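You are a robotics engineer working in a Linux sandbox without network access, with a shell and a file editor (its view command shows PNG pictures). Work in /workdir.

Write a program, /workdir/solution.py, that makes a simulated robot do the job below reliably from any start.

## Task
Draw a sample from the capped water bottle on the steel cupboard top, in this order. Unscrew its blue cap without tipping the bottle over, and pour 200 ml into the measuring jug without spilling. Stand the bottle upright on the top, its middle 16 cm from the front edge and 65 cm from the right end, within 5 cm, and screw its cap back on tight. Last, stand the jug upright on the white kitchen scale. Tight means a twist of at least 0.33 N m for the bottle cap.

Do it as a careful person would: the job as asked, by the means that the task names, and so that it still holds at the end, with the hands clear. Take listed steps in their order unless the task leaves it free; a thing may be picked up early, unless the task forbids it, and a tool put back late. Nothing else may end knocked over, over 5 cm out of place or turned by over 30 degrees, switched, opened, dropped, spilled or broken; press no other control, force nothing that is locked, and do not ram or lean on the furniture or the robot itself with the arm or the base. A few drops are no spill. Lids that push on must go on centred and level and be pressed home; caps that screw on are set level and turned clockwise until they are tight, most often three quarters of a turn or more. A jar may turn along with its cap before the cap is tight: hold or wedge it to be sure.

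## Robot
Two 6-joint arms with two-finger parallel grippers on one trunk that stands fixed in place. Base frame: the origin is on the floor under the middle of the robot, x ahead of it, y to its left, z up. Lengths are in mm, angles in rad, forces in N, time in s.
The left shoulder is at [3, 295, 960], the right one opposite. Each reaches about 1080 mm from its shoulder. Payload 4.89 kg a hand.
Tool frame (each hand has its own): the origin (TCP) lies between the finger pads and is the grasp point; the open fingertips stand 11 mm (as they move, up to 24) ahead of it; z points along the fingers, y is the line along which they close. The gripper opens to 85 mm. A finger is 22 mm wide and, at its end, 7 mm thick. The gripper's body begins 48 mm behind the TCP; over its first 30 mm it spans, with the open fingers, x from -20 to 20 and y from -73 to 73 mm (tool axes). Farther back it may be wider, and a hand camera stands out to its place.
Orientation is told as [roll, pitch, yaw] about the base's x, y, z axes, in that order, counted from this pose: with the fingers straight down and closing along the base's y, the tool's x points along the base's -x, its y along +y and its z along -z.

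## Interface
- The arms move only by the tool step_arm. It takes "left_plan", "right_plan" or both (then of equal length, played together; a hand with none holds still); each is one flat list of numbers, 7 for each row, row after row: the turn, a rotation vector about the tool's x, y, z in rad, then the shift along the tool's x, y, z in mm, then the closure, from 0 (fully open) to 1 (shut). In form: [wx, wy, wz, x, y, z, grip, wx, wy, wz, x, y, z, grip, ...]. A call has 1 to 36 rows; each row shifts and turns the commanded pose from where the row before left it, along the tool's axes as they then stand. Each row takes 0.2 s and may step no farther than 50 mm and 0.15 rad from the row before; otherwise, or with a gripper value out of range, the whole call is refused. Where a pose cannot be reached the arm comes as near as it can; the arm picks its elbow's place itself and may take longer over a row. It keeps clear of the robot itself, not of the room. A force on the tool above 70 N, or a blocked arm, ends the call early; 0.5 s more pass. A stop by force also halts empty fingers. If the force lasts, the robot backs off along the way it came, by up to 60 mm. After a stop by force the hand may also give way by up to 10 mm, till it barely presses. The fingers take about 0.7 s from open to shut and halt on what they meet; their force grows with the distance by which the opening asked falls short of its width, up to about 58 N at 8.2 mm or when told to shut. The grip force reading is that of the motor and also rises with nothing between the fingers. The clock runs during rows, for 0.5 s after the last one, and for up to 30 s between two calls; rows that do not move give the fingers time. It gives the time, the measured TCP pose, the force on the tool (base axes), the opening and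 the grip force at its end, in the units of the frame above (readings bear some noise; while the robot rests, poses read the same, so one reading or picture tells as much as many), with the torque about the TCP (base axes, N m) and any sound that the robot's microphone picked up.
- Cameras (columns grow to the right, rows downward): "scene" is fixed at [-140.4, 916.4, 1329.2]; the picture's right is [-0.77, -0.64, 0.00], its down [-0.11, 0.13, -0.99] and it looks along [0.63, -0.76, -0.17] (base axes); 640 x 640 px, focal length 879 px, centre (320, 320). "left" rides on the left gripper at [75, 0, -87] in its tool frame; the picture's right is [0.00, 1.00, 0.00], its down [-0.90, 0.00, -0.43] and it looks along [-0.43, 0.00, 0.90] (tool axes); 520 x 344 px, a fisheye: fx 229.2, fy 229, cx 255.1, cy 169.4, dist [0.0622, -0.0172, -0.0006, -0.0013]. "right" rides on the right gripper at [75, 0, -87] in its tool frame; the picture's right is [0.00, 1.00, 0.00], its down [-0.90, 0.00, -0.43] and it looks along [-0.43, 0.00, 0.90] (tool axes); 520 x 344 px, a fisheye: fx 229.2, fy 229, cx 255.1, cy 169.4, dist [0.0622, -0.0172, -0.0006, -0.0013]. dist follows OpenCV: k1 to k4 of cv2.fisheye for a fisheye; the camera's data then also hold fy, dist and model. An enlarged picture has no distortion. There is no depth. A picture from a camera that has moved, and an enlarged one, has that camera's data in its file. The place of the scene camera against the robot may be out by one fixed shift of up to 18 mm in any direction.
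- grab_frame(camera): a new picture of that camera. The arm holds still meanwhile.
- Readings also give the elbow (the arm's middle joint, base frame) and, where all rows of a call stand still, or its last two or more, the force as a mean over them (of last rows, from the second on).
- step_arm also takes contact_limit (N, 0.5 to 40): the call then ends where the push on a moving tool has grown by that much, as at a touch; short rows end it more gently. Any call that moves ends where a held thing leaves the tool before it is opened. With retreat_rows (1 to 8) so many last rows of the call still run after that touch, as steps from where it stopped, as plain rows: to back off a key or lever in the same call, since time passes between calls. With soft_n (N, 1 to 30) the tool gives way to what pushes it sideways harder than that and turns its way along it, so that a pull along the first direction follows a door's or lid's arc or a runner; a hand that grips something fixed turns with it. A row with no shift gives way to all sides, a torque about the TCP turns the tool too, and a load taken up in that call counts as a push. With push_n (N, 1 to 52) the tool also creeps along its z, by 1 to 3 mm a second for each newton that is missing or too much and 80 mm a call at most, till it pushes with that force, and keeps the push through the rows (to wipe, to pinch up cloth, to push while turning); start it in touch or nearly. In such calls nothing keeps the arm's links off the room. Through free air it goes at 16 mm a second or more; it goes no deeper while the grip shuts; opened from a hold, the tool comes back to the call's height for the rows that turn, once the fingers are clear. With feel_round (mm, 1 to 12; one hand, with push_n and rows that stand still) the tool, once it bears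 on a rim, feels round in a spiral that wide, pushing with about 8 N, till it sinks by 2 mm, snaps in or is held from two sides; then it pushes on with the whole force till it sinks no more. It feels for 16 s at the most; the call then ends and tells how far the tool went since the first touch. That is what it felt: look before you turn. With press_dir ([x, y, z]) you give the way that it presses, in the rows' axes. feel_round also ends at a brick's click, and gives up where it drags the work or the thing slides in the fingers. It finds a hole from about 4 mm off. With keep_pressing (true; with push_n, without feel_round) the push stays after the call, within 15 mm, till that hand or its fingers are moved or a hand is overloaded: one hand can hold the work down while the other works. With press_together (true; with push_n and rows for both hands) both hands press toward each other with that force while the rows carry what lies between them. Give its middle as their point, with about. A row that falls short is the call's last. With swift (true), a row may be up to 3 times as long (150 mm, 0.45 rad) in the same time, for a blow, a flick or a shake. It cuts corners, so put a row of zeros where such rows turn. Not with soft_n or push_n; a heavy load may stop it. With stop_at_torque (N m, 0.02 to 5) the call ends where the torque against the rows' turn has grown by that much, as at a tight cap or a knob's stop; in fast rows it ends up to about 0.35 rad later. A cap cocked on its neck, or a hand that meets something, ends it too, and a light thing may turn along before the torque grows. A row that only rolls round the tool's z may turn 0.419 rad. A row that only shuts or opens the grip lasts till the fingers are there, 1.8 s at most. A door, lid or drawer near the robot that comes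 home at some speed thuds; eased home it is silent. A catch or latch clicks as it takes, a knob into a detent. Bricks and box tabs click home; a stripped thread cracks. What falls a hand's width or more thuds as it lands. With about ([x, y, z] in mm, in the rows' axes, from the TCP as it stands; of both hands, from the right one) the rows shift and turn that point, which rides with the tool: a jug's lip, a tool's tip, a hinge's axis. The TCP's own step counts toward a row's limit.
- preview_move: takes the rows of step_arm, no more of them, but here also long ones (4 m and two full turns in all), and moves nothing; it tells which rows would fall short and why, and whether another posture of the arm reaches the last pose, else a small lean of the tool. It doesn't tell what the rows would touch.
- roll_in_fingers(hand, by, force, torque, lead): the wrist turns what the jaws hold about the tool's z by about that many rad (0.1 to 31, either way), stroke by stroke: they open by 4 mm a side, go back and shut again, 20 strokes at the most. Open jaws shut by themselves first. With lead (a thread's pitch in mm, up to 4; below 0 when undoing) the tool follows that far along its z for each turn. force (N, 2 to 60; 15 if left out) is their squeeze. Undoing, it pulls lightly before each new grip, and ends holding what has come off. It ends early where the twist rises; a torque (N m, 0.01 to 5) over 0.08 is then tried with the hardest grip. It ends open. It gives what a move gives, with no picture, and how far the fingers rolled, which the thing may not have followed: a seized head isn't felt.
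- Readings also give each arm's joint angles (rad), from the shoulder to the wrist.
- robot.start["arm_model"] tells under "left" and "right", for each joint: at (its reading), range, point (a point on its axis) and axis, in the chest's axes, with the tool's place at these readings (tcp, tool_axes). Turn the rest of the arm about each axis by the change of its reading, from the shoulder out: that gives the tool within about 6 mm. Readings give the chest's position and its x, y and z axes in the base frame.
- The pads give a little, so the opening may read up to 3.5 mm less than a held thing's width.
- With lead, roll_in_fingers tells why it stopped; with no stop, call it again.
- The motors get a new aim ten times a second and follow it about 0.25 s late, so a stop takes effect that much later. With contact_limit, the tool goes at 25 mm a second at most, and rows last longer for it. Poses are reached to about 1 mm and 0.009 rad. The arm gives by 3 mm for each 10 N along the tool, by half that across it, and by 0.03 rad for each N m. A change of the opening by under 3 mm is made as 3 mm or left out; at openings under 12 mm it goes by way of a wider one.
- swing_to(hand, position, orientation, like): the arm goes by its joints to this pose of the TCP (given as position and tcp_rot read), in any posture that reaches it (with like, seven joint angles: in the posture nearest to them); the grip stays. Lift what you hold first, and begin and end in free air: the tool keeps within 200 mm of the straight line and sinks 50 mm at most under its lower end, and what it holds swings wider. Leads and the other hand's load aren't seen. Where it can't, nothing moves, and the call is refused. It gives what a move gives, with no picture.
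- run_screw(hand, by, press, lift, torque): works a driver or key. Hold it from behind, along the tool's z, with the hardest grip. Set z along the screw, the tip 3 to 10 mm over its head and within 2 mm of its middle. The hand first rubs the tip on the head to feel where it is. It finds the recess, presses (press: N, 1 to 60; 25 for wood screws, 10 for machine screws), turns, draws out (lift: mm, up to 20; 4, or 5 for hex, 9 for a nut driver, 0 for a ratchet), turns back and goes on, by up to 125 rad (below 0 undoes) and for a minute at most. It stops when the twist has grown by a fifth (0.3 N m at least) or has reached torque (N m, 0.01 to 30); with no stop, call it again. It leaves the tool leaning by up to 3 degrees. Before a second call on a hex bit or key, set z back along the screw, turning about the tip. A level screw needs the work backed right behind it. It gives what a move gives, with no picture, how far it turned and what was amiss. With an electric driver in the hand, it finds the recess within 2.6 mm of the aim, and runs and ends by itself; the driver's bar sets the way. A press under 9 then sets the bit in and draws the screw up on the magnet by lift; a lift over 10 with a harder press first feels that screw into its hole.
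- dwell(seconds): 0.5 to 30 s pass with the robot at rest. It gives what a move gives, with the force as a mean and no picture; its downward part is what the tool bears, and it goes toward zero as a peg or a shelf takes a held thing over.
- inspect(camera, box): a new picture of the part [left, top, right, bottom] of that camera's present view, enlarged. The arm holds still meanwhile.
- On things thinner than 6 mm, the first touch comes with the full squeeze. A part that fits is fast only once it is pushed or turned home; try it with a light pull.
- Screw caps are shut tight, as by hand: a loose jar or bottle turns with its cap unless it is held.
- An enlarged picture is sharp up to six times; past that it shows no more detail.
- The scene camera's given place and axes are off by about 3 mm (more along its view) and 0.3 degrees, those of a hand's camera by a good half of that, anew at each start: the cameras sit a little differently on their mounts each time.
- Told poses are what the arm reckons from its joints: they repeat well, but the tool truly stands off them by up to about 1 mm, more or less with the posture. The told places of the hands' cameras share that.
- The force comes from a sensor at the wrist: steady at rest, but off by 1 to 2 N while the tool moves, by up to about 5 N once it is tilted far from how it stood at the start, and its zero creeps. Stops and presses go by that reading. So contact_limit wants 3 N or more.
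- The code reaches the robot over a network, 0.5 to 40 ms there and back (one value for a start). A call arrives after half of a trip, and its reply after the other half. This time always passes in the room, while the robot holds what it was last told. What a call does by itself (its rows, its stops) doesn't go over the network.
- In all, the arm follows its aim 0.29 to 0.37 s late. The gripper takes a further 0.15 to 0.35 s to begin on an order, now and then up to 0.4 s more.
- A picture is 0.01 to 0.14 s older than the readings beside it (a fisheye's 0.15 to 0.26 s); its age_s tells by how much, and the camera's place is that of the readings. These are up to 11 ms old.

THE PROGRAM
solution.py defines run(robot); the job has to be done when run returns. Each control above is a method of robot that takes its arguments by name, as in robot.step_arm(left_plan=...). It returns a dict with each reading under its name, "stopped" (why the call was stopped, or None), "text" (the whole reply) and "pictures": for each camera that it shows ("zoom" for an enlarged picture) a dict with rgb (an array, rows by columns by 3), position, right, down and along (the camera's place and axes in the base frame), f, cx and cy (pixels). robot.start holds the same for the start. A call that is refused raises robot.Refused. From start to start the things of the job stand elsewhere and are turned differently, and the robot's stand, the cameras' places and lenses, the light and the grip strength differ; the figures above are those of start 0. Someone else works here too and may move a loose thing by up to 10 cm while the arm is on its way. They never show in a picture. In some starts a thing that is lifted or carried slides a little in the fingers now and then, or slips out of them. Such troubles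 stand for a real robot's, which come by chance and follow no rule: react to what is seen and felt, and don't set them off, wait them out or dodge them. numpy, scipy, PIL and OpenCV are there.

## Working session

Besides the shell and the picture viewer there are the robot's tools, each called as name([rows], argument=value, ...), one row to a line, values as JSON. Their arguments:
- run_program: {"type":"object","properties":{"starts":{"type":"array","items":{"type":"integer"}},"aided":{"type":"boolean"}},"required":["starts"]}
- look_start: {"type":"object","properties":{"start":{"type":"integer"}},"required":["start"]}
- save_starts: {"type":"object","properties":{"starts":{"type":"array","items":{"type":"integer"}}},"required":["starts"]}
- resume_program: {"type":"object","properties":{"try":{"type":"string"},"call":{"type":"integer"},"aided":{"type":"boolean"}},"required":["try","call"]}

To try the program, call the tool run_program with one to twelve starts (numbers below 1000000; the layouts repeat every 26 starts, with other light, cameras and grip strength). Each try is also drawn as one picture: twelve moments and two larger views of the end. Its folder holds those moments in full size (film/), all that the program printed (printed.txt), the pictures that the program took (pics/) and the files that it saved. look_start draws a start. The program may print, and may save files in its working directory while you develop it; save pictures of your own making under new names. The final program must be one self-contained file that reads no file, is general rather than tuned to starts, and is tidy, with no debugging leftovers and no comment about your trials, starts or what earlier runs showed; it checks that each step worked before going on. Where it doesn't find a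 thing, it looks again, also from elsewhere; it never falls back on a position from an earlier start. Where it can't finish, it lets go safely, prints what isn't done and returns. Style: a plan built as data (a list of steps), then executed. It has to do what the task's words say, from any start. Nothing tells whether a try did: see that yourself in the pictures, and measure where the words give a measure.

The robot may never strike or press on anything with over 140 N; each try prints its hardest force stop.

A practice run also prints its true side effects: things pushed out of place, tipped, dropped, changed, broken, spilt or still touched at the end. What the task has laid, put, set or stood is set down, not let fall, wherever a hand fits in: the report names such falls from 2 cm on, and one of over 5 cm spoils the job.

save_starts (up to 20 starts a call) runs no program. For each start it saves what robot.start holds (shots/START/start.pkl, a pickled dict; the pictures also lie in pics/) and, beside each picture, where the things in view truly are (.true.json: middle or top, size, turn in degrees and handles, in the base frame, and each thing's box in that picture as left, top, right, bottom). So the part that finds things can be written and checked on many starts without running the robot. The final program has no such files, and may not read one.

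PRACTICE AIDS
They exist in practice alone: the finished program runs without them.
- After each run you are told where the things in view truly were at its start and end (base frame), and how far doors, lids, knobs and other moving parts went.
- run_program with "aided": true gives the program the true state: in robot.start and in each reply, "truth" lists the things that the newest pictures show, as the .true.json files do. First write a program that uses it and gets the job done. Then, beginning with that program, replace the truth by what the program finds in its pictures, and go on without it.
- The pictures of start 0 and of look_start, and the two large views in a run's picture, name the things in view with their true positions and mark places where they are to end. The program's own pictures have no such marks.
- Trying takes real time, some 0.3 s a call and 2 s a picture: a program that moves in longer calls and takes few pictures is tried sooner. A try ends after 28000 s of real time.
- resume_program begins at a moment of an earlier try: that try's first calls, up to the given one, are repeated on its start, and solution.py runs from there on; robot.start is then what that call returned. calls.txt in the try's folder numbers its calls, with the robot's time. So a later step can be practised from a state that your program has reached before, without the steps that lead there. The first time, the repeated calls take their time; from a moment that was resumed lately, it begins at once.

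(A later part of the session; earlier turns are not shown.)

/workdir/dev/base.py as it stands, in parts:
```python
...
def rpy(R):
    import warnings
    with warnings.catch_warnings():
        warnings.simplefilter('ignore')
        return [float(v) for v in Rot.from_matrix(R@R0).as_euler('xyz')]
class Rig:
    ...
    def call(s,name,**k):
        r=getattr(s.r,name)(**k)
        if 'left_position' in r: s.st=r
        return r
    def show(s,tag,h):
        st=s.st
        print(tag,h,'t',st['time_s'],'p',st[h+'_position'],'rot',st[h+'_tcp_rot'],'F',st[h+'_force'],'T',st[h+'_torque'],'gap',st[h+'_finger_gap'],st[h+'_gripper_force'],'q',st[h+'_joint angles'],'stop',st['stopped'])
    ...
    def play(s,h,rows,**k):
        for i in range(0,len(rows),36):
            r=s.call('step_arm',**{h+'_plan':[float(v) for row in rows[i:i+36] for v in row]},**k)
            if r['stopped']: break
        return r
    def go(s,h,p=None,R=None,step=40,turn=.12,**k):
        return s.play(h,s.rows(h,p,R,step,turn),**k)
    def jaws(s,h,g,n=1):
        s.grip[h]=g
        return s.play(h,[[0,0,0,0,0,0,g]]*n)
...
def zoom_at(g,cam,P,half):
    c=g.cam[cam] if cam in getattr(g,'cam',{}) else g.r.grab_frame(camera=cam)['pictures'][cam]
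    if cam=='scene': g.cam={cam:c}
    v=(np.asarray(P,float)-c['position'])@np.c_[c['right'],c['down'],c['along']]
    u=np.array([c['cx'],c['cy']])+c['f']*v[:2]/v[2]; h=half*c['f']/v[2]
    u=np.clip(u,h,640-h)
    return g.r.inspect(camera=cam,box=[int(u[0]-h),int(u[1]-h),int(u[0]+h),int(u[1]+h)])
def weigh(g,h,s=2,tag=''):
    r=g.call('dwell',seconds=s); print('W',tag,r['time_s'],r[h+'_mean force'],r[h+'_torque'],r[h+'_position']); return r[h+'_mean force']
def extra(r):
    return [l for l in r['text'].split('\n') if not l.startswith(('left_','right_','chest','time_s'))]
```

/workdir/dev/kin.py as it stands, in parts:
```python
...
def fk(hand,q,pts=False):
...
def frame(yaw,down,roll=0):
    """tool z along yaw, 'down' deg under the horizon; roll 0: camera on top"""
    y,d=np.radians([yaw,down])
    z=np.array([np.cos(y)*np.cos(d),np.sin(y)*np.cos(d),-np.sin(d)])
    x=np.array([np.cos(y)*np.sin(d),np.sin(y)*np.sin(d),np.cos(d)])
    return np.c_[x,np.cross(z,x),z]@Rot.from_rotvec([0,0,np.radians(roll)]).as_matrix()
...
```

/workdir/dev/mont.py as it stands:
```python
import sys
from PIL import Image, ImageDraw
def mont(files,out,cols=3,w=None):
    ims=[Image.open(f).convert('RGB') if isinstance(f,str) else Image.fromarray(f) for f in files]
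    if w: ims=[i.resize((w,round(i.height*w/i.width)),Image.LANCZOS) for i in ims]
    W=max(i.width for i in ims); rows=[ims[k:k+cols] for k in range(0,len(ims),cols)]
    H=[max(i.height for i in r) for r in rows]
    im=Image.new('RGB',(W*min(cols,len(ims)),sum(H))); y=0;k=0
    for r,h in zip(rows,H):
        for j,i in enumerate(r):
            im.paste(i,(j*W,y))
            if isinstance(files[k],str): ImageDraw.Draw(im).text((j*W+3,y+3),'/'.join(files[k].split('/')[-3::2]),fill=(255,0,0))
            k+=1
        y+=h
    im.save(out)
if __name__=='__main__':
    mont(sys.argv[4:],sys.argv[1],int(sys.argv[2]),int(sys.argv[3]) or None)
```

resume_program(try="runs/004_start2", call=23, aided=true)

```text
start 2: the program ran to its end; ended at 193 s after 67 calls; force stops 0; side effects: sealed is still touched; sealed/cap is still touched; picture: runs/005_start2/film.png
truly, at the start (base frame, mm): capped water bottle middle [685.0, -37.0, 1017.0], turned 52.0 degrees; measuring jug middle [860.0, 20.0, 972.0], turned 18.0 degrees; packing cupboard top top [842.0, -50.0, 900.0], turned -90.0 degrees; kitchen scale pan top [665.0, 244.0, 918.0], turned 180.0 degrees; bottle cap middle [685.0, -37.0, 1130.0], turned 52.0 degrees
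truly, at the end (base frame, mm): capped water bottle middle [874.0, 110.0, 1143.0], turned 73.0 degrees; measuring jug middle [921.0, 23.0, 972.0], turned -5.0 degrees; packing cupboard top top [842.0, -50.0, 900.0], turned -90.0 degrees; kitchen scale pan top [665.0, 244.0, 918.0], turned 180.0 degrees; bottle cap middle [601.0, -300.0, 1243.0], turned 56.0 degrees; ink pad middle [978.0, 250.0, 908.0], turned -90.0 degrees; kitchen scale middle [665.0, 262.0, 909.0], turned 180.0 degrees; funnel middle [1008.0, -150.0, 962.0], turned 180.0 degrees; lot stamp middle [978.0, 390.0, 939.0], turned -90.0 degrees; delivery crate middle [848.0, -510.0, 990.0], turned -90.0 degrees; kitchen scale tare button middle [610.0, 348.0, 919.0], slid to -0.0 (shut 0.0, open 2.0)
truly, parts that move: kitchen scale tare button slides from 0 (shut) to 2 (open) mm: -0 at the start, -0 to -0 on the way, -0 at the end
-0.23, 0.57] [878.7, 127.1, 1080.1]
[]
W 74 159.5 [-0.24, -2.94, -5.73] [-0.22, -0.21, 0.6] [879.6, 128.3, 1080.1]
W 74 162.0 [-0.23, -2.92, -5.73] [-0.22, -0.2, 0.62] [879.6, 128.3, 1080.1]
[]
W 77 165.7 [0.02, -2.56, -5.76] [-0.23, -0.23, 0.56] [878.7, 129.7, 1084.6]
W 77 168.2 [0.0, -2.58, -5.69] [-0.23, -0.24, 0.53] [878.7, 129.7, 1084.6]
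[]
W 80 171.9 [-0.07, -2.61, -5.71] [-0.21, -0.25, 0.56] [878.8, 129.5, 1089.5]
W 80 174.4 [-0.13, -2.65, -5.56] [-0.21, -0.27, 0.56] [878.8, 129.5, 1089.5]
[]
W 82 177.9 [-0.5, -2.89, -5.0] [-0.21, -0.23, 0.58] [880.0, 129.9, 1092.6]
W 82 180.4 [-0.52, -2.87, -4.88] [-0.2, -0.24, 0.56] [880.0, 129.9, 1092.6]
W 45 185.5 [-0.26, -2.36, -4.78] [-0.18, -0.22, 0.5] [875.5, 109.7, 1095.1]
W P0 190.7 [0.12, -2.69, -5.08] [0.0, -0.29, 0.55] [875.8, 109.3, 1164.5]
W P0 193.2 [0.11, -2.69, -5.06] [0.0, -0.28, 0.52] [875.8, 109.3, 1164.5]
[{'name': 'capped water bottle', 'centre': [874.0, 110.0, 1143.0], 'size': [65.0, 62.0, 234.0], 'yaw': 73.0, 'tilt': 2, 'foot_top_z': [1025.0, 1261.0]}, {'name': 'measuring jug', 'centre': [921.0, 23.0, 972.0], 'size': [173.0, 120.0, 145.0], 'yaw': -5.0, 'tilt': 0, 'foot_top_z': [900.0, 1045.0], 'handles': [[1001.0, 16.0, 980.0]]}, {'name': 'packing cupboard top', 'top': [842.0, -50.0, 900.0], 'size': [1390.0, 576.0], 'yaw': -90.0}, {'name': 'kitchen scale pan', 'top': [665.0, 244.0, 918.0], 'size': [146.0, 140.0], 'yaw': 180.0}, {'name': 'bottle cap', 'centre': [601.0, -300.0, 1243.0], 'size': [32.0, 31.0, 14.0], 'yaw': 56.0, 'tilt': 0, 'foot_top_z': [1236.0, 1250.0]}, {'name': 'ink pad', 'centre': [978.0, 250.0, 908.0], 'size': [110.0, 144.0, 16.0], 'yaw': -90.0, 'tilt': 0, 'foot_top_z': [900.0, 916.0]}, {'name': 'kitchen scale', 'centre': [665.0, 262.0, 909.0], 'size': [170.0, 220.0, 18.0], 'yaw': 180.0, 'tilt': 0, 'foot_top_z': [900.0, 918.0]}, {'name': 'funnel', 'centre': [1008.0, -150.0, 962.0], 'size': [135.0, 115.0, 125.0], 'yaw': 180.0, 'tilt': 0, 'foot_top_z': [900.0, 1025.0]}, {'name': 'lot stamp', 'centre': [978.0, 390.0, 939.0], 'size': [62.0, 32.0, 78.0], 'yaw': -90.0, 'tilt': 0, 'foot_top_z': [900.0, 978.0], 'handles': [[978.0, 390.0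, 961.0]]}, {'name': 'delivery crate', 'centre': [848.0, -510.0, 990.0], 'size': [400.0, 300.0, 180.0], 'yaw': -90.0, 'tilt': 0, 'foot_top_z': [900.0, 1080.0]}, {'name': 'kitchen scale tare button', 'centre': [610.0, 348.0, 919.0], 'handles': [[610.0, 348.0, 921.0]], 'moves': 'slides', 'axis': [0.0, 0.0, -1.0], 'now': -0.0, 'shut_open': [0.0, 2.0]}]
```

```bash
cd /workdir/runs/005_start2; grep -v '^\[{' printed.txt | grep -v '^\[\]' | cut -c1-200; ls pics | grep png | tr '\n' ' '
```

```text
off right t 73.2 p [684.5, -37.5, 1198.4] rot [0.002, 0.0, 2.955] F [-0.3, -0.7, -0.9] T [0.1, -0.04, -0.02] gap 30.8 59.0 q [0.365, 0.641, 0.0, 0.565, 1.204, 1.571, -2.59] stop None
lift left t 79.2 p [684.3, -36.9, 1053.1] rot [0.22, 1.569, 2.754] F [-0.4, -2.5, -6.6] T [-0.08, -0.26, 0.42] gap 50.4 23.4 q [0.387, 0.422, 0.0, 1.667, 0.515, -1.349, 0.0] stop None
W low 81.7 [-0.33, -2.55, -6.68] [-0.08, -0.26, 0.44] [684.3, -36.9, 1053.2]
W low 84.2 [-0.29, -2.52, -6.71] [-0.09, -0.27, 0.4] [684.3, -36.9, 1053.2]
W A 88.5 [-0.73, -2.28, -6.63] [-0.07, -0.27, 0.39] [684.1, -37.0, 1138.5]
W A 91.0 [-0.74, -2.29, -6.67] [-0.07, -0.27, 0.42] [684.1, -37.0, 1138.5]
W A+ 94.9 [-0.36, -2.08, -6.36] [-0.02, -0.2, 0.37] [684.5, -36.7, 1197.7]
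W A 98.7 [-0.37, -1.6, -5.87] [0.0, -0.15, 0.37] [684.3, -38.0, 1139.0]
W A 101.2 [-0.33, -1.59, -5.89] [0.02, -0.13, 0.32] [684.3, -38.0, 1139.0]
W A+ 105.1 [-0.42, -2.02, -6.34] [-0.02, -0.18, 0.39] [684.1, -36.7, 1197.6]
W A 108.9 [-0.78, -2.25, -6.18] [0.0, -0.17, 0.46] [684.2, -37.1, 1138.7]
W A 111.4 [-0.79, -2.2, -6.18] [-0.03, -0.19, 0.46] [684.2, -37.1, 1138.7]
W A+ 115.2 [-0.31, -2.22, -7.12] [-0.09, -0.29, 0.39] [683.8, -37.3, 1198.3]
W P0 122.0 [-0.27, -2.99, -5.35] [0.02, -0.18, 0.61] [875.5, 109.0, 1164.5]
W P0 124.5 [-0.27, -3.0, -5.32] [0.03, -0.16, 0.63] [875.5, 109.0, 1164.5]
W 45 129.8 [-0.07, -2.49, -5.55] [-0.15, -0.2, 0.54] [875.4, 109.0, 1094.4]
W 55 134.1 [-0.33, -2.54, -5.25] [-0.17, -0.14, 0.59] [877.8, 118.6, 1080.0]
W 55 136.6 [-0.34, -2.54, -5.26] [-0.17, -0.15, 0.59] [877.8, 118.6, 1080.0]
W 60 140.4 [0.06, -3.04, -5.73] [-0.2, -0.2, 0.62] [878.6, 121.6, 1078.7]
W 60 143.0 [0.03, -3.01, -5.73] [-0.2, -0.24, 0.57] [878.6, 121.6, 1078.7]
W 65 146.8 [-0.4, -3.16, -5.47] [-0.21, -0.18, 0.66] [878.7, 125.7, 1079.2]
W 65 149.3 [-0.36, -3.16, -5.44] [-0.21, -0.17, 0.63] [878.7, 125.7, 1079.2]
W 70 153.3 [0.03, -2.9, -5.9] [-0.22, -0.23, 0.54] [878.7, 127.1, 1080.1]
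W 70 155.8 [0.04, -2.9, -5.91] [-0.22, -0.23, 0.57] [878.7, 127.1, 1080.1]
W 74 159.5 [-0.24, -2.94, -5.73] [-0.22, -0.21, 0.6] [879.6, 128.3, 1080.1]
W 74 162.0 [-0.23, -2.92, -5.73] [-0.22, -0.2, 0.62] [879.6, 128.3, 1080.1]
W 77 165.7 [0.02, -2.56, -5.76] [-0.23, -0.23, 0.56] [878.7, 129.7, 1084.6]
W 77 168.2 [0.0, -2.58, -5.69] [-0.23, -0.24, 0.53] [878.7, 129.7, 1084.6]
W 80 171.9 [-0.07, -2.61, -5.71] [-0.21, -0.25, 0.56] [878.8, 129.5, 1089.5]
W 80 174.4 [-0.13, -2.65, -5.56] [-0.21, -0.27, 0.56] [878.8, 129.5, 1089.5]
W 82 177.9 [-0.5, -2.89, -5.0] [-0.21, -0.23, 0.58] [880.0, 129.9, 1092.6]
W 82 180.4 [-0.52, -2.87, -4.88] [-0.2, -0.24, 0.56] [880.0, 129.9, 1092.6]
W 45 185.5 [-0.26, -2.36, -4.78] [-0.18, -0.22, 0.5] [875.5, 109.7, 1095.1]
W P0 190.7 [0.12, -2.69, -5.08] [0.0, -0.29, 0.55] [875.8, 109.3, 1164.5]
W P0 193.2 [0.11, -2.69, -5.06] [0.0, -0.28, 0.52] [875.8, 109.3, 1164.5]
030_zoom.png 034_left.png 039_left.png 068_scene.png 069_zoom.png 082_zoom.png 087_zoom.png 091_zoom.png 096_zoom.png 101_zoom.png 104_left.png 111_left.png 112_zoom.png 
```

View /workdir/runs/005_start2/film.png

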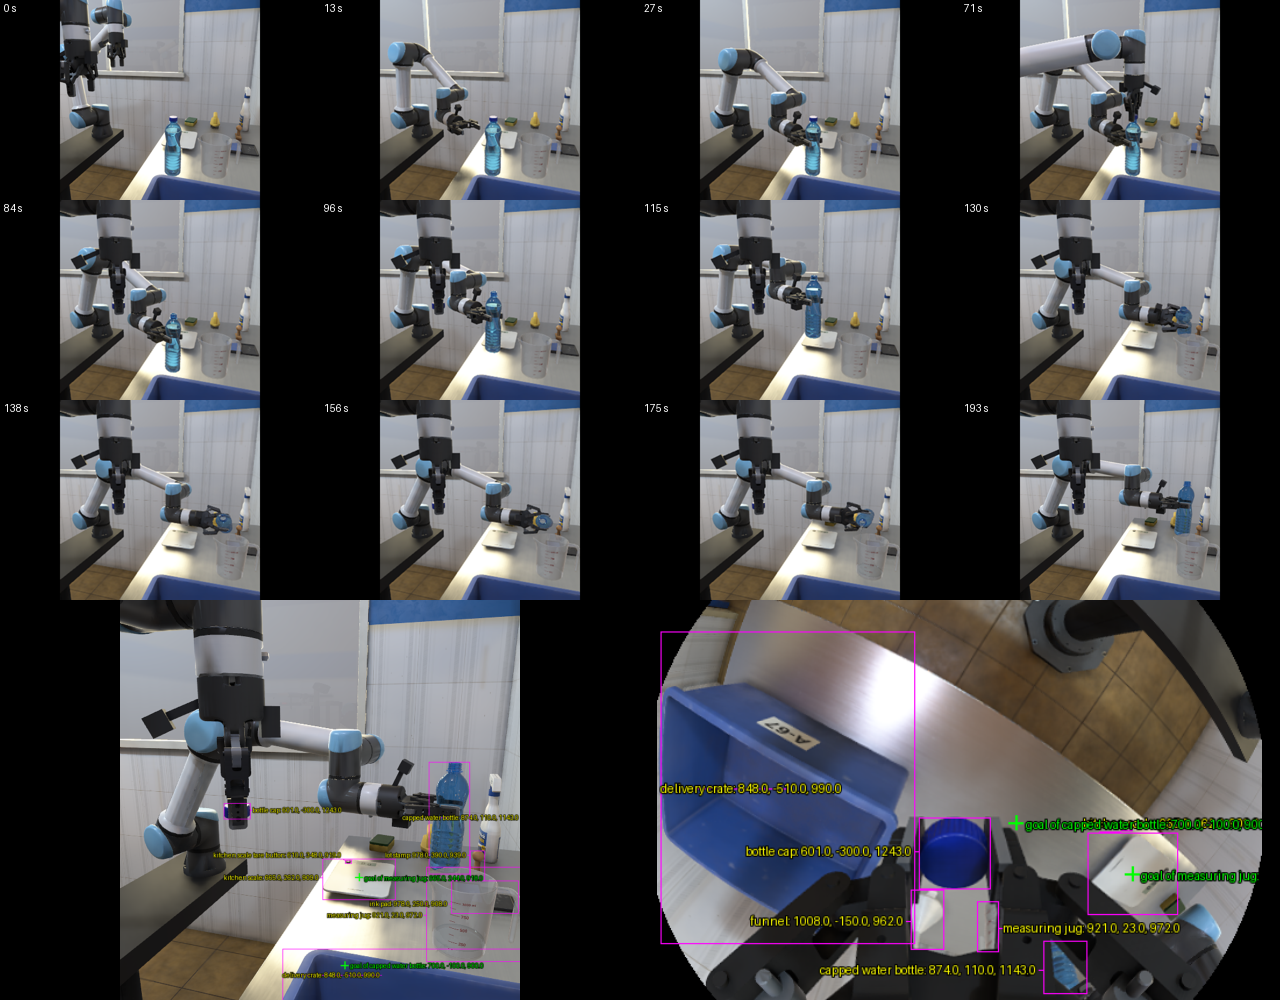

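```bash
cd /workdir/dev; P=../runs/005_start2/pics; python3 mont.py /tmp/a.png 4 480 $P/082_zoom.png $P/096_zoom.png $P/101_zoom.png $P/112_zoom.png $P/034_left.png $P/039_left.png $P/104_left.png $P/111_left.png
```

```text
(no output)
```

View /tmp/a.png

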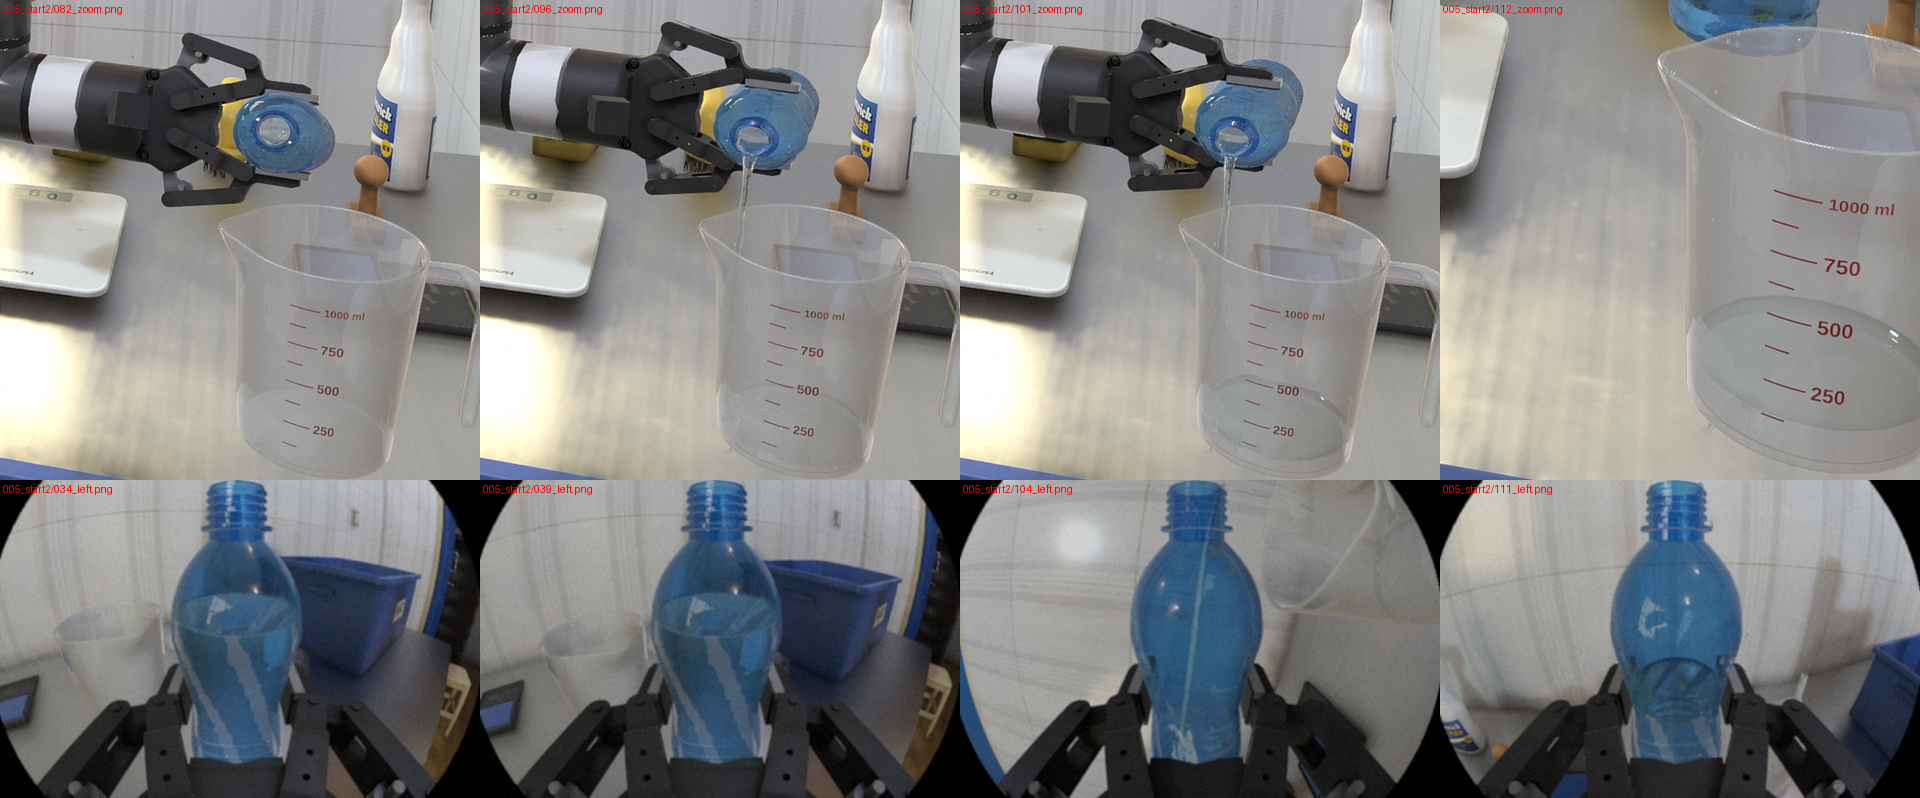

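```bash
cd /workdir/dev; cat > reach.py <<'EOF'
import numpy as np
from kin import *
up=np.array([0,0,1.])
def links(hand,p,R,high):
    s=1 if hand=='left' else -1
    base=np.array([60,420*s,960.]); W=p-242*R[:,2]; d=W-base
    a=np.arctan2(d[1],d[0])+s*np.arcsin(134/np.hypot(d[0],d[1]))
    e=np.array([np.cos(a),np.sin(a),0]); n=np.cross(up,e)
    k=np.cross(n,R[:,2]); k/=np.linalg.norm(k)   # for a tool straight down: -e
    w1=W-100*k if high else W+100*k
    return np.hypot((w1-base)@e,w1[2]-960),w1
if __name__=='__main__':
    for q,h in (([0.386, 0.442, 0.0, 1.684, 0.56, -1.34, 0.005],1),([0.429, -0.12, 0.0, 1.21, 1.089, 1.571, 0.429],0)):
        p,R,P,A=fk('left',q,True); print(P[5],links('left',p,R,h),np.sqrt(425**2+392**2+2*425*392*np.cos(q[3])))
    for J in ([1016,-9],[1003,36],[970,18],[956,-29],[927,-58],[1060,-50],[1075,50]):
        J=np.r_[J,1045.]
        out=[]
        for high in (1,0):
          for t,H in ((45,110),(80,55),(80,80)):
            best=min((links('left',J+up*H-frame(y,0,t)@np.array([96,11,0]),frame(y,0,t),high)[0],y) for y in range(-40,40,5)); out.append((round(best[0]),best[1]))
        for hand in ('left','right'):
          for down in (30,45):
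            best=[]
            for a in range(0,360,5):
                r=np.array([np.cos(np.radians(a)),np.sin(np.radians(a)),0])
                for s in (90,-90): best.append((links(hand,J+57*r-10*up,frame(a+s,down,180),0)[0],a,s))
            b=min(best); out.append((hand[0],down,round(b[0]),b[1],b[2]))
        print(J[:2],out)
EOF
python3 reach.py
```

```text
[ 486.52383678  102.01900526 1137.5108278 ] (np.float64(544.6038166540767), array([ 486.54282095,  102.05320267, 1137.53977886])) 544.6558981792487
[ 274.03200708  174.7481252  1563.21590563] (np.float64(672.2137650427106), array([ 273.99798429,  174.72925086, 1563.22008276])) 672.246282612467
[1016.   -9.] [(818, -5), (811, 0), (818, 0), (784, -5), (777, 0), (778, 0), ('l', 30, 773, 225, 90), ('l', 45, 802, 225, 90), ('r', 30, 766, 135, -90), ('r', 45, 795, 135, -90)]
[1003.   36.] [(789, -5), (782, 0), (789, 0), (754, -5), (747, 0), (748, 0), ('l', 30, 744, 225, 90), ('l', 45, 773, 225, 90), ('r', 30, 773, 135, -90), ('r', 45, 802, 140, -90)]
[970.  18.] [(766, -5), (759, 0), (767, 0), (730, -5), (723, 0), (725, 0), ('l', 30, 720, 225, 90), ('l', 45, 750, 225, 90), ('r', 30, 735, 135, -90), ('r', 45, 765, 140, -90)]
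[956. -29.] [(773, -10), (766, -5), (774, -5), (737, -10), (730, -5), (732, -5), ('l', 30, 728, 225, 90), ('l', 45, 757, 220, 90), ('r', 30, 703, 135, -90), ('r', 45, 733, 135, -90)]
[927. -58.] [(761, -10), (755, -5), (763, -5), (725, -10), (718, -5), (720, -5), ('l', 30, 715, 220, 90), ('l', 45, 745, 220, 90), ('r', 30, 664, 135, -90), ('r', 45, 695, 135, -90)]
[1060.  -50.] [(873, -10), (866, -5), (873, -5), (842, -10), (835, -5), (836, -5), ('l', 30, 831, 225, 90), ('l', 45, 859, 220, 90), ('r', 30, 792, 130, -90), ('r', 45, 820, 135, -90)]
[1075.   50.] [(849, -5), (842, 0), (849, 0), (817, -5), (810, 0), (811, 0), ('l', 30, 806, 230, 90), ('l', 45, 834, 225, 90), ('r', 30, 844, 135, -90), ('r', 45, 872, 140, -90)]
```

```bash
cd /workdir/dev; cat > e4.py <<'EOF'
def run(robot):
    g=Rig(robot); g.grip={'left':1-46/85,'right':1.}
    up=np.array([0,0,1.]); J=np.array([921,23,1045.])
    def pose(t,H):
        Rt=frame(-10,0,t); lip=J+up*H
        return lip-Rt@np.array([96,11,0]),Rt
    g.go('left',pose(45,110)[0]+up*130,frame(-10,0),step=20)
    for t,H in ((30,140),(45,110),(60,90),(70,80),(78,70),(82,65)):
        g.go('left',*pose(t,H),step=15,turn=.08); robot.grab_frame(camera='left'); g.show(t,'left')
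    g.go('left',*pose(85,60),step=15,turn=.04); g.show(85,'left')
    for k in range(14):
        weigh(g,'left',1.5,85)
        if k%4==0: robot.grab_frame(camera='left')
    g.go('left',*pose(75,75),step=15,turn=.08); robot.grab_frame(camera='left')
    g.go('left',*pose(45,110),step=15,turn=.08); robot.grab_frame(camera='left')
    g.go('left',pose(45,110)[0]+up*130,frame(-10,0),step=20,turn=.08); robot.grab_frame(camera='left')
    zoom_at(g,'scene',J-70*up,100)
    G=np.array([700,-100,900.]); R=frame(-35,0)
    g.go('left',G+up*(138+160),R,step=25)
    g.go('left',G+up*(138+15),R,step=25); g.show('over','left')
    r=g.go('left',G+up*(138-6),R,step=3,contact_limit=4); g.show('down','left'); print(extra(r))
    g.jaws('left',1-62/85); g.go('left',G+up*138,R); g.jaws('left',1-46/85); g.show('regrip','left')
    print([t for t in g.st['truth'] if 'bottle' in t['name']])
    Rc=frame(30,90,180)@Rot.from_rotvec([0,0,0]).as_matrix()
    g.go('right',G+up*290,Rc); robot.grab_frame(camera='right'); g.show('above','right')
    print([t for t in g.st['truth'] if 'bottle' in t['name']])
    g.go('right',G+up*262,Rc,step=10); robot.grab_frame(camera='right')
    r=g.go('right',G+up*240,Rc,step=2,contact_limit=5); g.show('touch','right'); print(extra(r))
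    print([t for t in g.st['truth'] if 'bottle' in t['name']])
    r=g.call('roll_in_fingers',hand='right',by=15,force=30,lead=3,torque=.55); g.show('rolled','right'); g.show('','left'); print(extra(r))
    print([t for t in g.st['truth'] if 'bottle' in t['name']])
    zoom_at(g,'scene',G+up*230,100)
EOF
cat base.py e4.py > ../solution.py
```

```text
(no output)
```

resume_program(try="runs/005_start2", call=67, aided=true)

```text
start 2: the program ran to its end; ended at 264 s after 53 calls; force stops 0; side effects: sealed is still touched; picture: runs/006_start2/film.png
truly, at the start (base frame, mm): capped water bottle middle [685.0, -37.0, 1017.0], turned 52.0 degrees; measuring jug middle [860.0, 20.0, 972.0], turned 18.0 degrees; packing cupboard top top [842.0, -50.0, 900.0], turned -90.0 degrees; kitchen scale pan top [665.0, 244.0, 918.0], turned 180.0 degrees; bottle cap middle [685.0, -37.0, 1130.0], turned 52.0 degrees
truly, at the end (base frame, mm): capped water bottle middle [701.0, -100.0, 1017.0], turned 33.0 degrees; measuring jug middle [948.0, -6.0, 972.0], turned -10.0 degrees; packing cupboard top top [842.0, -50.0, 900.0], turned -90.0 degrees; kitchen scale pan top [665.0, 244.0, 918.0], turned 180.0 degrees; bottle cap middle [701.0, -100.0, 1131.0], turned 39.0 degrees; funnel middle [1008.0, -150.0, 962.0], turned 180.0 degrees; kitchen scale middle [665.0, 262.0, 909.0], turned 180.0 degrees; delivery crate middle [848.0, -510.0, 990.0], turned -90.0 degrees
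truly, parts that move: kitchen scale tare button slides from 0 (shut) to 2 (open) mm: -0 at the start, -0 to -0 on the way, -0 at the end
 water bottle', 'centre': [701.0, -101.0, 1017.0], 'size': [65.0, 62.0, 234.0], 'yaw': 48.0, 'tilt': 1, 'foot_top_z': [900.0, 1135.0]}, {'name': 'bottle cap', 'centre': [601.0, -300.0, 1241.0], 'size': [32.0, 31.0, 14.0], 'yaw': 54.0, 'tilt': 0, 'foot_top_z': [1234.0, 1248.0]}]
above right t 219.2 p [699.8, -100.2, 1189.6] rot [-0.002, 0.004, 0.522] F [-0.5, -0.5, -0.6] T [0.08, -0.08, 0.0] gap 30.8 58.9 q [0.276, 0.569, 0.0, 0.709, 1.272, 1.573, -0.246] stop None
[{'name': 'capped water bottle', 'centre': [701.0, -100.0, 1017.0], 'size': [65.0, 62.0, 234.0], 'yaw': 48.0, 'tilt': 1, 'foot_top_z': [900.0, 1135.0]}, {'name': 'bottle cap', 'centre': [701.0, -100.0, 1181.0], 'size': [32.0, 31.0, 14.0], 'yaw': 53.0, 'tilt': 0, 'foot_top_z': [1174.0, 1187.0]}]
touch right t 223.8 p [700.3, -99.9, 1142.6] rot [0.004, 0.002, 0.529] F [0.0, -0.5, 0.2] T [0.09, 0.08, -0.03] gap 30.8 58.6 q [0.274, 0.534, 0.0, 0.885, 1.417, 1.567, -0.255] stop stopped in row 11 (right hand): the force on the tool changed by as much as was asked; the commanded pose now lies on the row's line, as far along as the tool got
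["right joints allow a turn about the tool's z of: [3.316, -2.793]", "stopped in row 11 (right hand): the force on the tool changed by as much as was asked; the commanded pose now lies on the row's line, as far along as the tool got"]
[{'name': 'capped water bottle', 'centre': [702.0, -101.0, 1017.0], 'size': [65.0, 62.0, 234.0], 'yaw': 47.0, 'tilt': 0, 'foot_top_z': [900.0, 1134.0]}, {'name': 'bottle cap', 'centre': [701.0, -100.0, 1134.0], 'size': [32.0, 31.0, 14.0], 'yaw': 54.0, 'tilt': 1, 'foot_top_z': [1127.0, 1141.0]}]
rolled right t 263.7 p [700.4, -100.3, 1139.0] rot [0.011, -0.004, 0.232] F [-0.3, 0.0, -0.1] T [0.01, -0.06, 0.0] gap 45.2 0.0 q [0.271, 0.525, 0.0, 0.911, 1.44, 1.56, 0.038] stop the twist at the wrist rose to the torque asked for
 left t 263.7 p [700.0, -99.6, 1037.4] rot [-0.713, 1.571, 1.82] F [-0.5, -1.8, -1.1] T [-0.05, -0.22, 0.37] gap 49.7 21.6 q [0.48, 0.55, 0.0, 1.511, 0.49, -1.442, 0.0] stop the twist at the wrist rose to the torque asked for
['fingers rolled: 6.458', 'strokes: 5', 'stopped: the twist at the wrist rose to the torque asked for']
[{'name': 'capped water bottle', 'centre': [701.0, -100.0, 1017.0], 'size': [65.0, 62.0, 234.0], 'yaw': 33.0, 'tilt': 0, 'foot_top_z': [900.0, 1134.0]}, {'name': 'bottle cap', 'centre': [701.0, -100.0, 1131.0], 'size': [32.0, 31.0, 14.0], 'yaw': 39.0, 'tilt': 0, 'foot_top_z': [1124.0, 1137.0]}]
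```

```bash
cd /workdir/dev; P=../runs/006_start2/pics; grep -v '^\[' $P/../printed.txt | cut -c1-130 | head -28; ls $P | grep png | tr '\n' ' '; python3 mont.py /tmp/a.png 5 384 $(ls $P/*_left.png) $(ls $P/*_right.png) $(ls $P/*zoom.png | tail -2)
```

```text
30 left t 162.0 p [931.1, 79.2, 1108.2] rot [-1.571, 1.056, 1.397] F [-0.5, -2.6, -5.3] T [-0.09, -0.16, 0.57] gap 50.4 22.2 q [0.
45 left t 163.6 p [933.4, 97.2, 1096.6] rot [-1.551, 0.792, 1.403] F [-1.6, -3.4, 2.0] T [-0.37, 0.37, 0.58] gap 50.4 22.4 q [0.22
60 left t 166.0 p [937.1, 110.1, 1095.4] rot [-1.586, 0.515, 1.395] F [0.0, -2.8, -5.7] T [-0.21, -0.19, 0.58] gap 50.4 22.5 q [0.
70 left t 168.3 p [937.7, 115.6, 1102.3] rot [-1.569, 0.349, 1.393] F [-0.3, -3.0, -6.2] T [-0.23, -0.26, 0.61] gap 50.4 22.4 q [0
78 left t 169.4 p [937.2, 117.7, 1105.6] rot [-1.569, 0.209, 1.393] F [-0.1, -3.0, -5.9] T [-0.21, -0.23, 0.6] gap 50.4 22.5 q [0.
82 left t 170.4 p [938.4, 118.0, 1107.6] rot [-1.574, 0.143, 1.403] F [0.1, -2.3, -5.9] T [-0.22, -0.25, 0.51] gap 50.4 22.5 q [0.
85 left t 171.5 p [937.2, 118.7, 1107.7] rot [-1.569, 0.084, 1.396] F [0.1, -2.8, -5.5] T [-0.19, -0.27, 0.57] gap 50.4 22.8 q [0.
W 85 173.6 [-0.13, -2.86, -5.06] [-0.17, -0.25, 0.59] [937.3, 118.7, 1107.7]
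W 85 175.6 [-0.16, -2.88, -4.67] [-0.16, -0.27, 0.57] [937.2, 118.7, 1107.7]
W 85 177.7 [-0.15, -2.91, -4.47] [-0.15, -0.24, 0.59] [937.2, 118.6, 1107.7]
W 85 179.7 [-0.17, -2.9, -4.38] [-0.15, -0.25, 0.58] [937.2, 118.7, 1107.8]
W 85 181.7 [-0.14, -2.87, -4.35] [-0.15, -0.25, 0.54] [937.2, 118.7, 1107.8]
W 85 183.8 [-0.14, -2.89, -4.3] [-0.15, -0.27, 0.57] [937.2, 118.7, 1107.8]
W 85 185.8 [-0.12, -2.84, -4.25] [-0.15, -0.27, 0.57] [937.2, 118.7, 1107.8]
W 85 187.8 [-0.11, -2.83, -4.25] [-0.14, -0.26, 0.6] [937.2, 118.7, 1107.8]
W 85 189.8 [-0.11, -2.82, -4.25] [-0.15, -0.29, 0.56] [937.2, 118.7, 1107.8]
W 85 191.9 [-0.11, -2.83, -4.25] [-0.15, -0.27, 0.54] [937.2, 118.6, 1107.8]
W 85 193.9 [-0.12, -2.81, -4.23] [-0.15, -0.28, 0.56] [937.2, 118.7, 1107.8]
W 85 196.0 [-0.13, -2.82, -4.22] [-0.15, -0.27, 0.54] [937.2, 118.7, 1107.8]
W 85 198.0 [-0.1, -2.76, -4.18] [-0.15, -0.27, 0.57] [937.2, 118.6, 1107.8]
W 85 200.1 [-0.11, -2.79, -4.16] [-0.15, -0.27, 0.58] [937.2, 118.7, 1107.8]
over left t 211.6 p [699.7, -100.6, 1052.2] rot [-0.024, 1.567, 2.508] F [0.0, -1.7, -4.4] T [-0.03, -0.22, 0.32] gap 50.4 21.9 q 
down left t 213.6 p [700.0, -100.7, 1038.5] rot [-0.026, 1.567, 2.508] F [-0.1, -1.5, -3.1] T [0.01, -0.17, 0.3] gap 50.4 21.3 q [
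regrip left t 217.3 p [700.1, -99.4, 1038.4] rot [0.81, 1.571, -2.948] F [-1.0, -2.2, 0.9] T [-0.13, -0.28, 0.39] gap 50.4 23.5 q 
above right t 219.2 p [699.8, -100.2, 1189.6] rot [-0.002, 0.004, 0.522] F [-0.5, -0.5, -0.6] T [0.08, -0.08, 0.0] gap 30.8 58.9 q
touch right t 223.8 p [700.3, -99.9, 1142.6] rot [0.004, 0.002, 0.529] F [0.0, -0.5, 0.2] T [0.09, 0.08, -0.03] gap 30.8 58.6 q [0
rolled right t 263.7 p [700.4, -100.3, 1139.0] rot [0.011, -0.004, 0.232] F [-0.3, 0.0, -0.1] T [0.01, -0.06, 0.0] gap 45.2 0.0 q 
 left t 263.7 p [700.0, -99.6, 1037.4] rot [-0.713, 1.571, 1.82] F [-0.5, -1.8, -1.1] T [-0.05, -0.22, 0.37] gap 49.7 21.6 q [0.48
092_left.png 094_left.png 096_left.png 098_left.png 100_left.png 102_left.png 106_left.png 112_left.png 117_left.png 123_left.png 126_left.png 129_left.png 131_left.png 132_scene.png 133_zoom.png 142_right.png 144_right.png 148_zoom.png 
```

View /tmp/a.png

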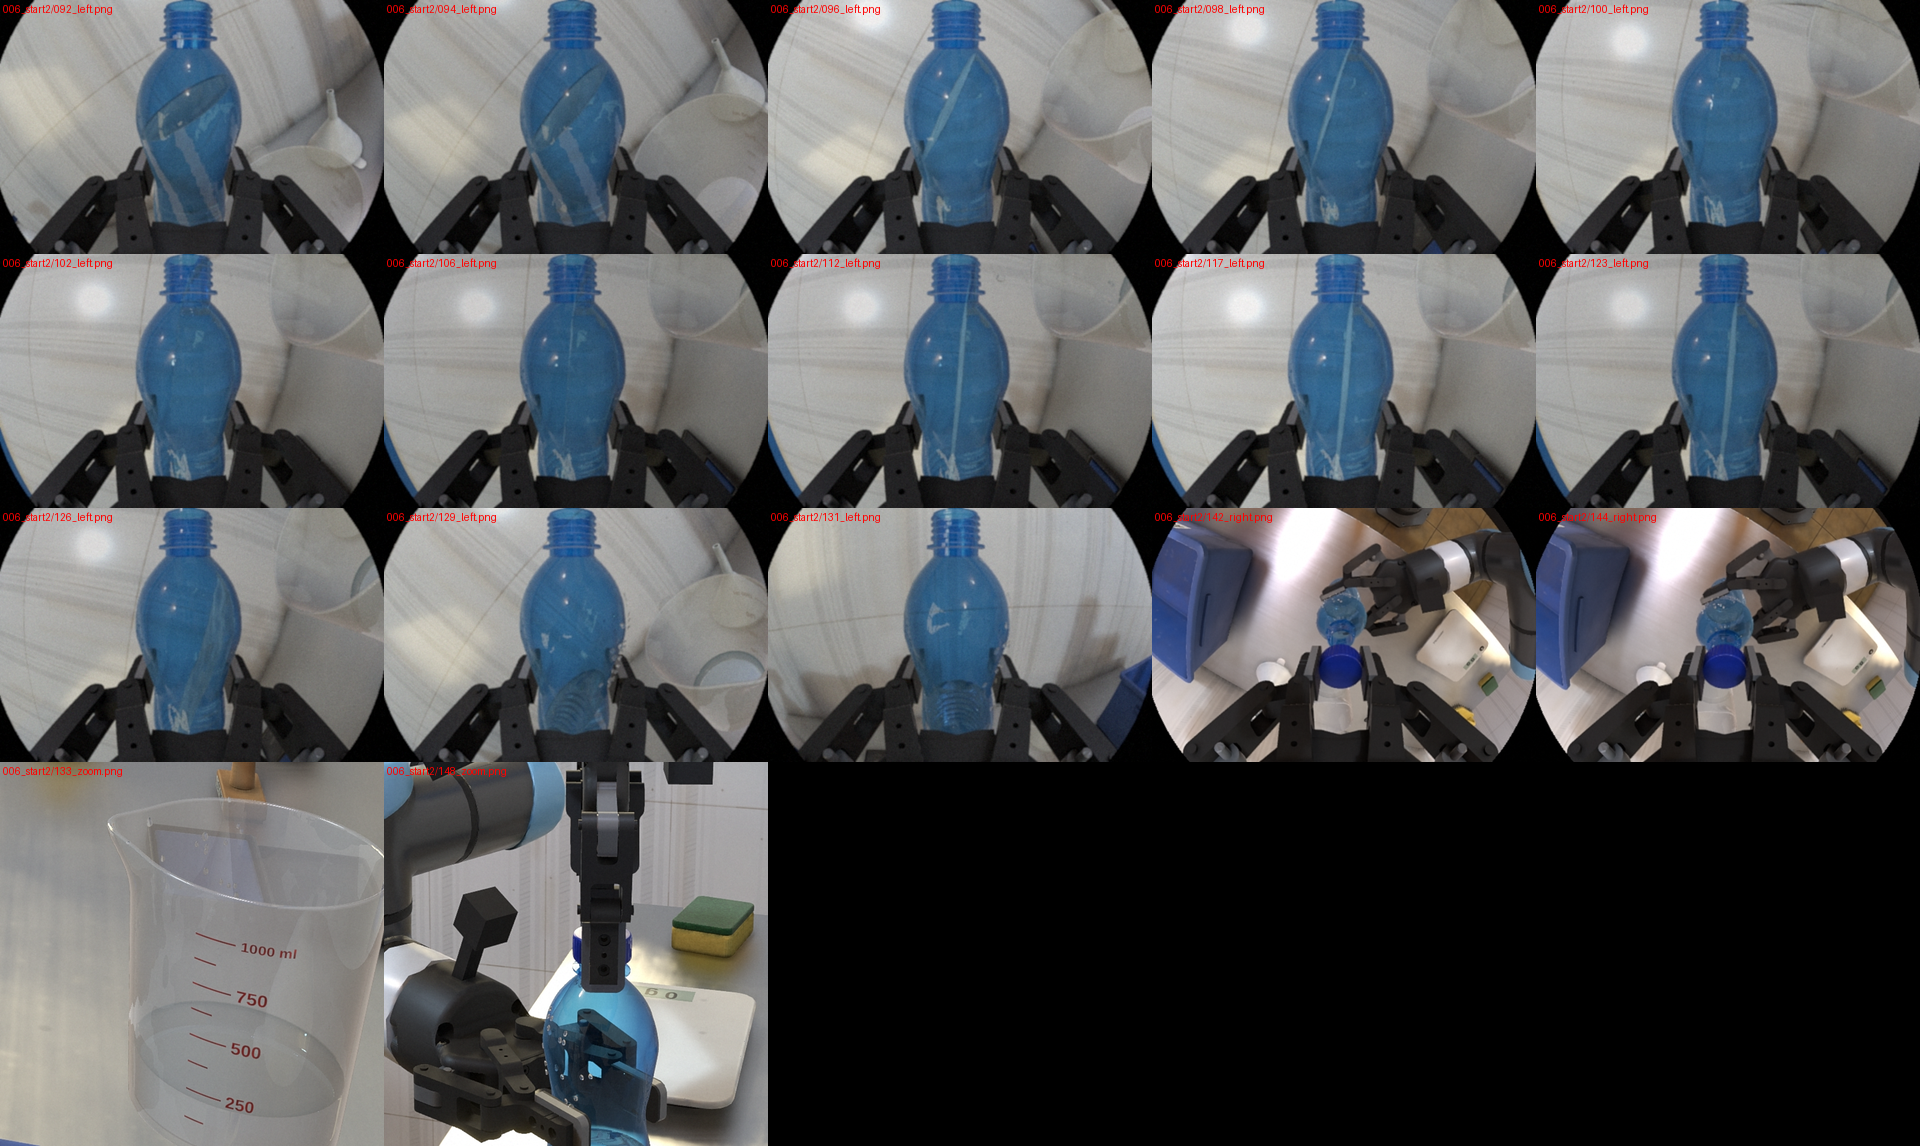

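```bash
cd /workdir/dev; tail -3 ../runs/006_start2/calls.txt; cat > e5.py <<'EOF'
def tr(g,*names):
    return [(t['name'][-6:],t['centre'],t['yaw'],t['tilt']) for t in g.st['truth'] if t['name'] in names]
def run(robot):
    g=Rig(robot); g.grip={'left':1-46/85,'right':1-45/85}
    up=np.array([0,0,1.]); J=np.array([948,-6,1045.])
    robot.grab_frame(camera='right')
    g.jaws('left',1-40/85); g.show('hard','left')
    g.jaws('right',1.); g.show('hard','right')
    for a in [.03]*8+[-.06]*12+[.06]*13:
        r=g.play('right',[[0,0,a,0,0,0,1]]+[[0,0,0,0,0,0,1]]*2)
        print(a,r['right_tcp_rot'][2],r['right_torque'][2],r['left_torque'][2],[t[2] for t in tr(g,'capped water bottle','bottle cap')],extra(r)[1:])
    g.jaws('right',.3); p,R=g.pose('right'); g.go('right',p+60*up); g.go('right',[500,-400,1300],frame(0,90,180))
    g.jaws('left',0); p,R=g.pose('left'); g.go('left',p-130*R[:,2]); g.go('left',[520,150,1250])
    try:
        r=g.call('swing_to',hand='left',position=[650,200,1250],orientation=rpy(frame(-25,45,180)),like=[0,0,0,1.5,2,1.5,0]); g.show('swing','left')
    except robot.Refused as e: print('refused',e); return
    a=np.radians(75); rad=np.array([np.cos(a),np.sin(a),0]); R=frame(75-90,45,180)
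    G=J+56.5*rad-10*up
    g.grip['left']=1-40/85
    g.go('left',G-R[:,2]*60+up*60,R); robot.grab_frame(camera='left')
    g.go('left',G+up*50,R); robot.grab_frame(camera='left')
    r=g.go('left',G,R,step=10,contact_limit=5); g.show('at','left'); robot.grab_frame(camera='left'); weigh(g,'left',1)
    g.jaws('left',1.); g.show('shut','left'); print(tr(g,'measuring jug'))
    g.go('left',G+up*50,R,step=8); weigh(g,'left',1); robot.grab_frame(camera='left'); print(tr(g,'measuring jug'))
    zoom_at(g,'scene',J,160)
    S=np.array([665,244,1045+18.]); 
    g.go('left',S+56.5*rad+up*25,R,step=20); g.show('over','left'); print(tr(g,'measuring jug'))
    r=g.go('left',S+56.5*rad-up*20,R,step=3,contact_limit=4); g.show('down','left'); print(extra(r))
    g.jaws('left',.5); p,R=g.pose('left'); g.go('left',p+70*up,step=15); robot.grab_frame(camera='left')
    g.go('left',[500,330,1200],frame(0,70,180)); robot.grab_frame(camera='left')
    robot.inspect(camera='left',box=[200,50,400,250])
    print(tr(g,'measuring jug'))
EOF
cat base.py e5.py > ../solution.py
```

```text
118 223.8 s step_arm
119 263.7 s roll_in_fingers
120 263.7 s inspect
```

resume_program(try="runs/006_start2", call=120, aided=true)

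```text
start 2: the program ran to its end; ended at 351 s after 64 calls; force stops 0; side effects: none; picture: runs/007_start2/film.png
truly, at the start (base frame, mm): capped water bottle middle [685.0, -37.0, 1017.0], turned 52.0 degrees; measuring jug middle [860.0, 20.0, 972.0], turned 18.0 degrees; packing cupboard top top [842.0, -50.0, 900.0], turned -90.0 degrees; kitchen scale pan top [665.0, 244.0, 918.0], turned 180.0 degrees; bottle cap middle [685.0, -37.0, 1130.0], turned 52.0 degrees
truly, at the end (base frame, mm): capped water bottle middle [698.0, -97.0, 1017.0], turned 36.0 degrees; measuring jug middle [954.0, -33.0, 972.0], turned -20.0 degrees; packing cupboard top top [842.0, -50.0, 900.0], turned -90.0 degrees; kitchen scale pan top [665.0, 244.0, 918.0], turned 180.0 degrees; kitchen scale tare button middle [610.0, 348.0, 919.0], slid to -0.0 (shut 0.0, open 2.0); kitchen scale middle [665.0, 262.0, 909.0], turned 180.0 degrees; bottle cap middle [698.0, -97.0, 1130.0], turned 39.0 degrees; sponge middle [688.0, 550.0, 916.0]
truly, parts that move: kitchen scale tare button slides from 0 (shut) to 2 (open) mm: -0 at the start, -0 to -0 on the way, -0 at the end
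0] []
0.03 0.091 1.41 -1.1 [33.0, 34.0] []
0.03 0.065 1.47 -1.1 [33.0, 34.0] []
-0.06 0.101 0.73 -0.46 [35.0, 37.0] []
-0.06 0.14 0.12 0.21 [36.0, 39.0] []
-0.06 0.183 -0.44 0.73 [37.0, 40.0] []
-0.06 0.242 -0.54 0.85 [37.0, 43.0] []
-0.06 0.3 -0.56 0.87 [37.0, 46.0] []
-0.06 0.365 -0.51 0.79 [37.0, 49.0] []
-0.06 0.426 -0.4 0.68 [37.0, 51.0] []
-0.06 0.487 -0.33 0.68 [37.0, 55.0] []
-0.06 0.551 -0.3 0.64 [37.0, 58.0] []
-0.06 0.616 -0.22 0.52 [37.0, 62.0] []
-0.06 0.675 -0.12 0.46 [36.0, 65.0] []
-0.06 0.736 -0.04 0.36 [36.0, 68.0] []
0.06 0.684 0.08 0.26 [36.0, 65.0] []
0.06 0.627 0.16 0.18 [36.0, 62.0] []
0.06 0.568 0.25 0.13 [36.0, 59.0] []
0.06 0.512 0.25 0.07 [36.0, 56.0] []
0.06 0.452 0.39 -0.1 [36.0, 52.0] []
0.06 0.394 0.42 -0.16 [36.0, 49.0] []
0.06 0.34 0.48 -0.21 [35.0, 46.0] []
0.06 0.278 0.59 -0.29 [35.0, 42.0] []
0.06 0.223 0.6 -0.28 [35.0, 39.0] []
0.06 0.169 0.88 -0.54 [35.0, 37.0] []
0.06 0.12 1.27 -0.97 [34.0, 35.0] []
0.06 0.065 1.42 -1.13 [33.0, 34.0] []
0.06 -0.002 1.3 -1.03 [33.0, 35.0] []
swing left t 324.5 p [650.0, 199.3, 1250.0] rot [-0.004, -0.784, -0.435] F [0.4, -0.5, -1.1] T [0.01, -0.11, 0.09] gap 85.1 0.1 q [0.031, -0.058, 0.0, 1.707, 2.388, 1.286, -0.295] stop None
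at left t 331.1 p [962.4, 48.9, 1068.0] rot [-0.009, -0.791, -0.26] F [0.8, -0.8, 0.6] T [0.05, -0.02, 0.16] gap 40.3 0.2 q [0.248, 0.909, 0.0, 0.799, 2.499, 1.555, -0.007] stop stopped in row 3 (left hand): the force on the tool changed by as much as was asked; the commanded pose now lies on the row's line, as far along as the tool got
W  332.7 [0.92, -1.13, 1.05] [0.04, -0.04, 0.17] [962.4, 48.9, 1068.1]
shut left t 334.9 p [962.4, 48.7, 1067.3] rot [0.004, -0.785, -0.267] F [0.4, -0.5, 0.6] T [0.09, 0.03, 0.13] gap 0.0 42.7 q [0.251, 0.911, 0.0, 0.794, 2.492, 1.562, -0.012] stop None
[('ng jug', [954.0, -33.0, 972.0], -20.0, 0)]
W  337.7 [0.2, -0.85, -0.15] [0.1, -0.1, 0.16] [962.6, 48.0, 1084.4]
[('ng jug', [954.0, -33.0, 972.0], -20.0, 0)]
over left t 342.4 p [678.0, 297.2, 1086.9] rot [0.002, -0.787, -0.258] F [0.9, -1.2, 0.0] T [0.14, 0.02, 0.18] gap 0.0 42.4 q [-0.122, 0.061, 0.0, 2.03, 2.84, 1.307, -0.274] stop None
[('ng jug', [954.0, -33.0, 972.0], -20.0, 0)]
down left t 346.1 p [679.7, 298.4, 1044.0] rot [0.0, -0.78, -0.262] F [0.5, -0.6, 0.2] T [0.09, -0.01, 0.16] gap 0.0 42.3 q [-0.126, 0.126, 0.0, 2.082, 2.95, 1.302, -0.283] stop None
["left joints allow a turn about the tool's z of: [2.793, -3.316]"]
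[('ng jug', [954.0, -33.0, 972.0], -20.0, 0)]
```

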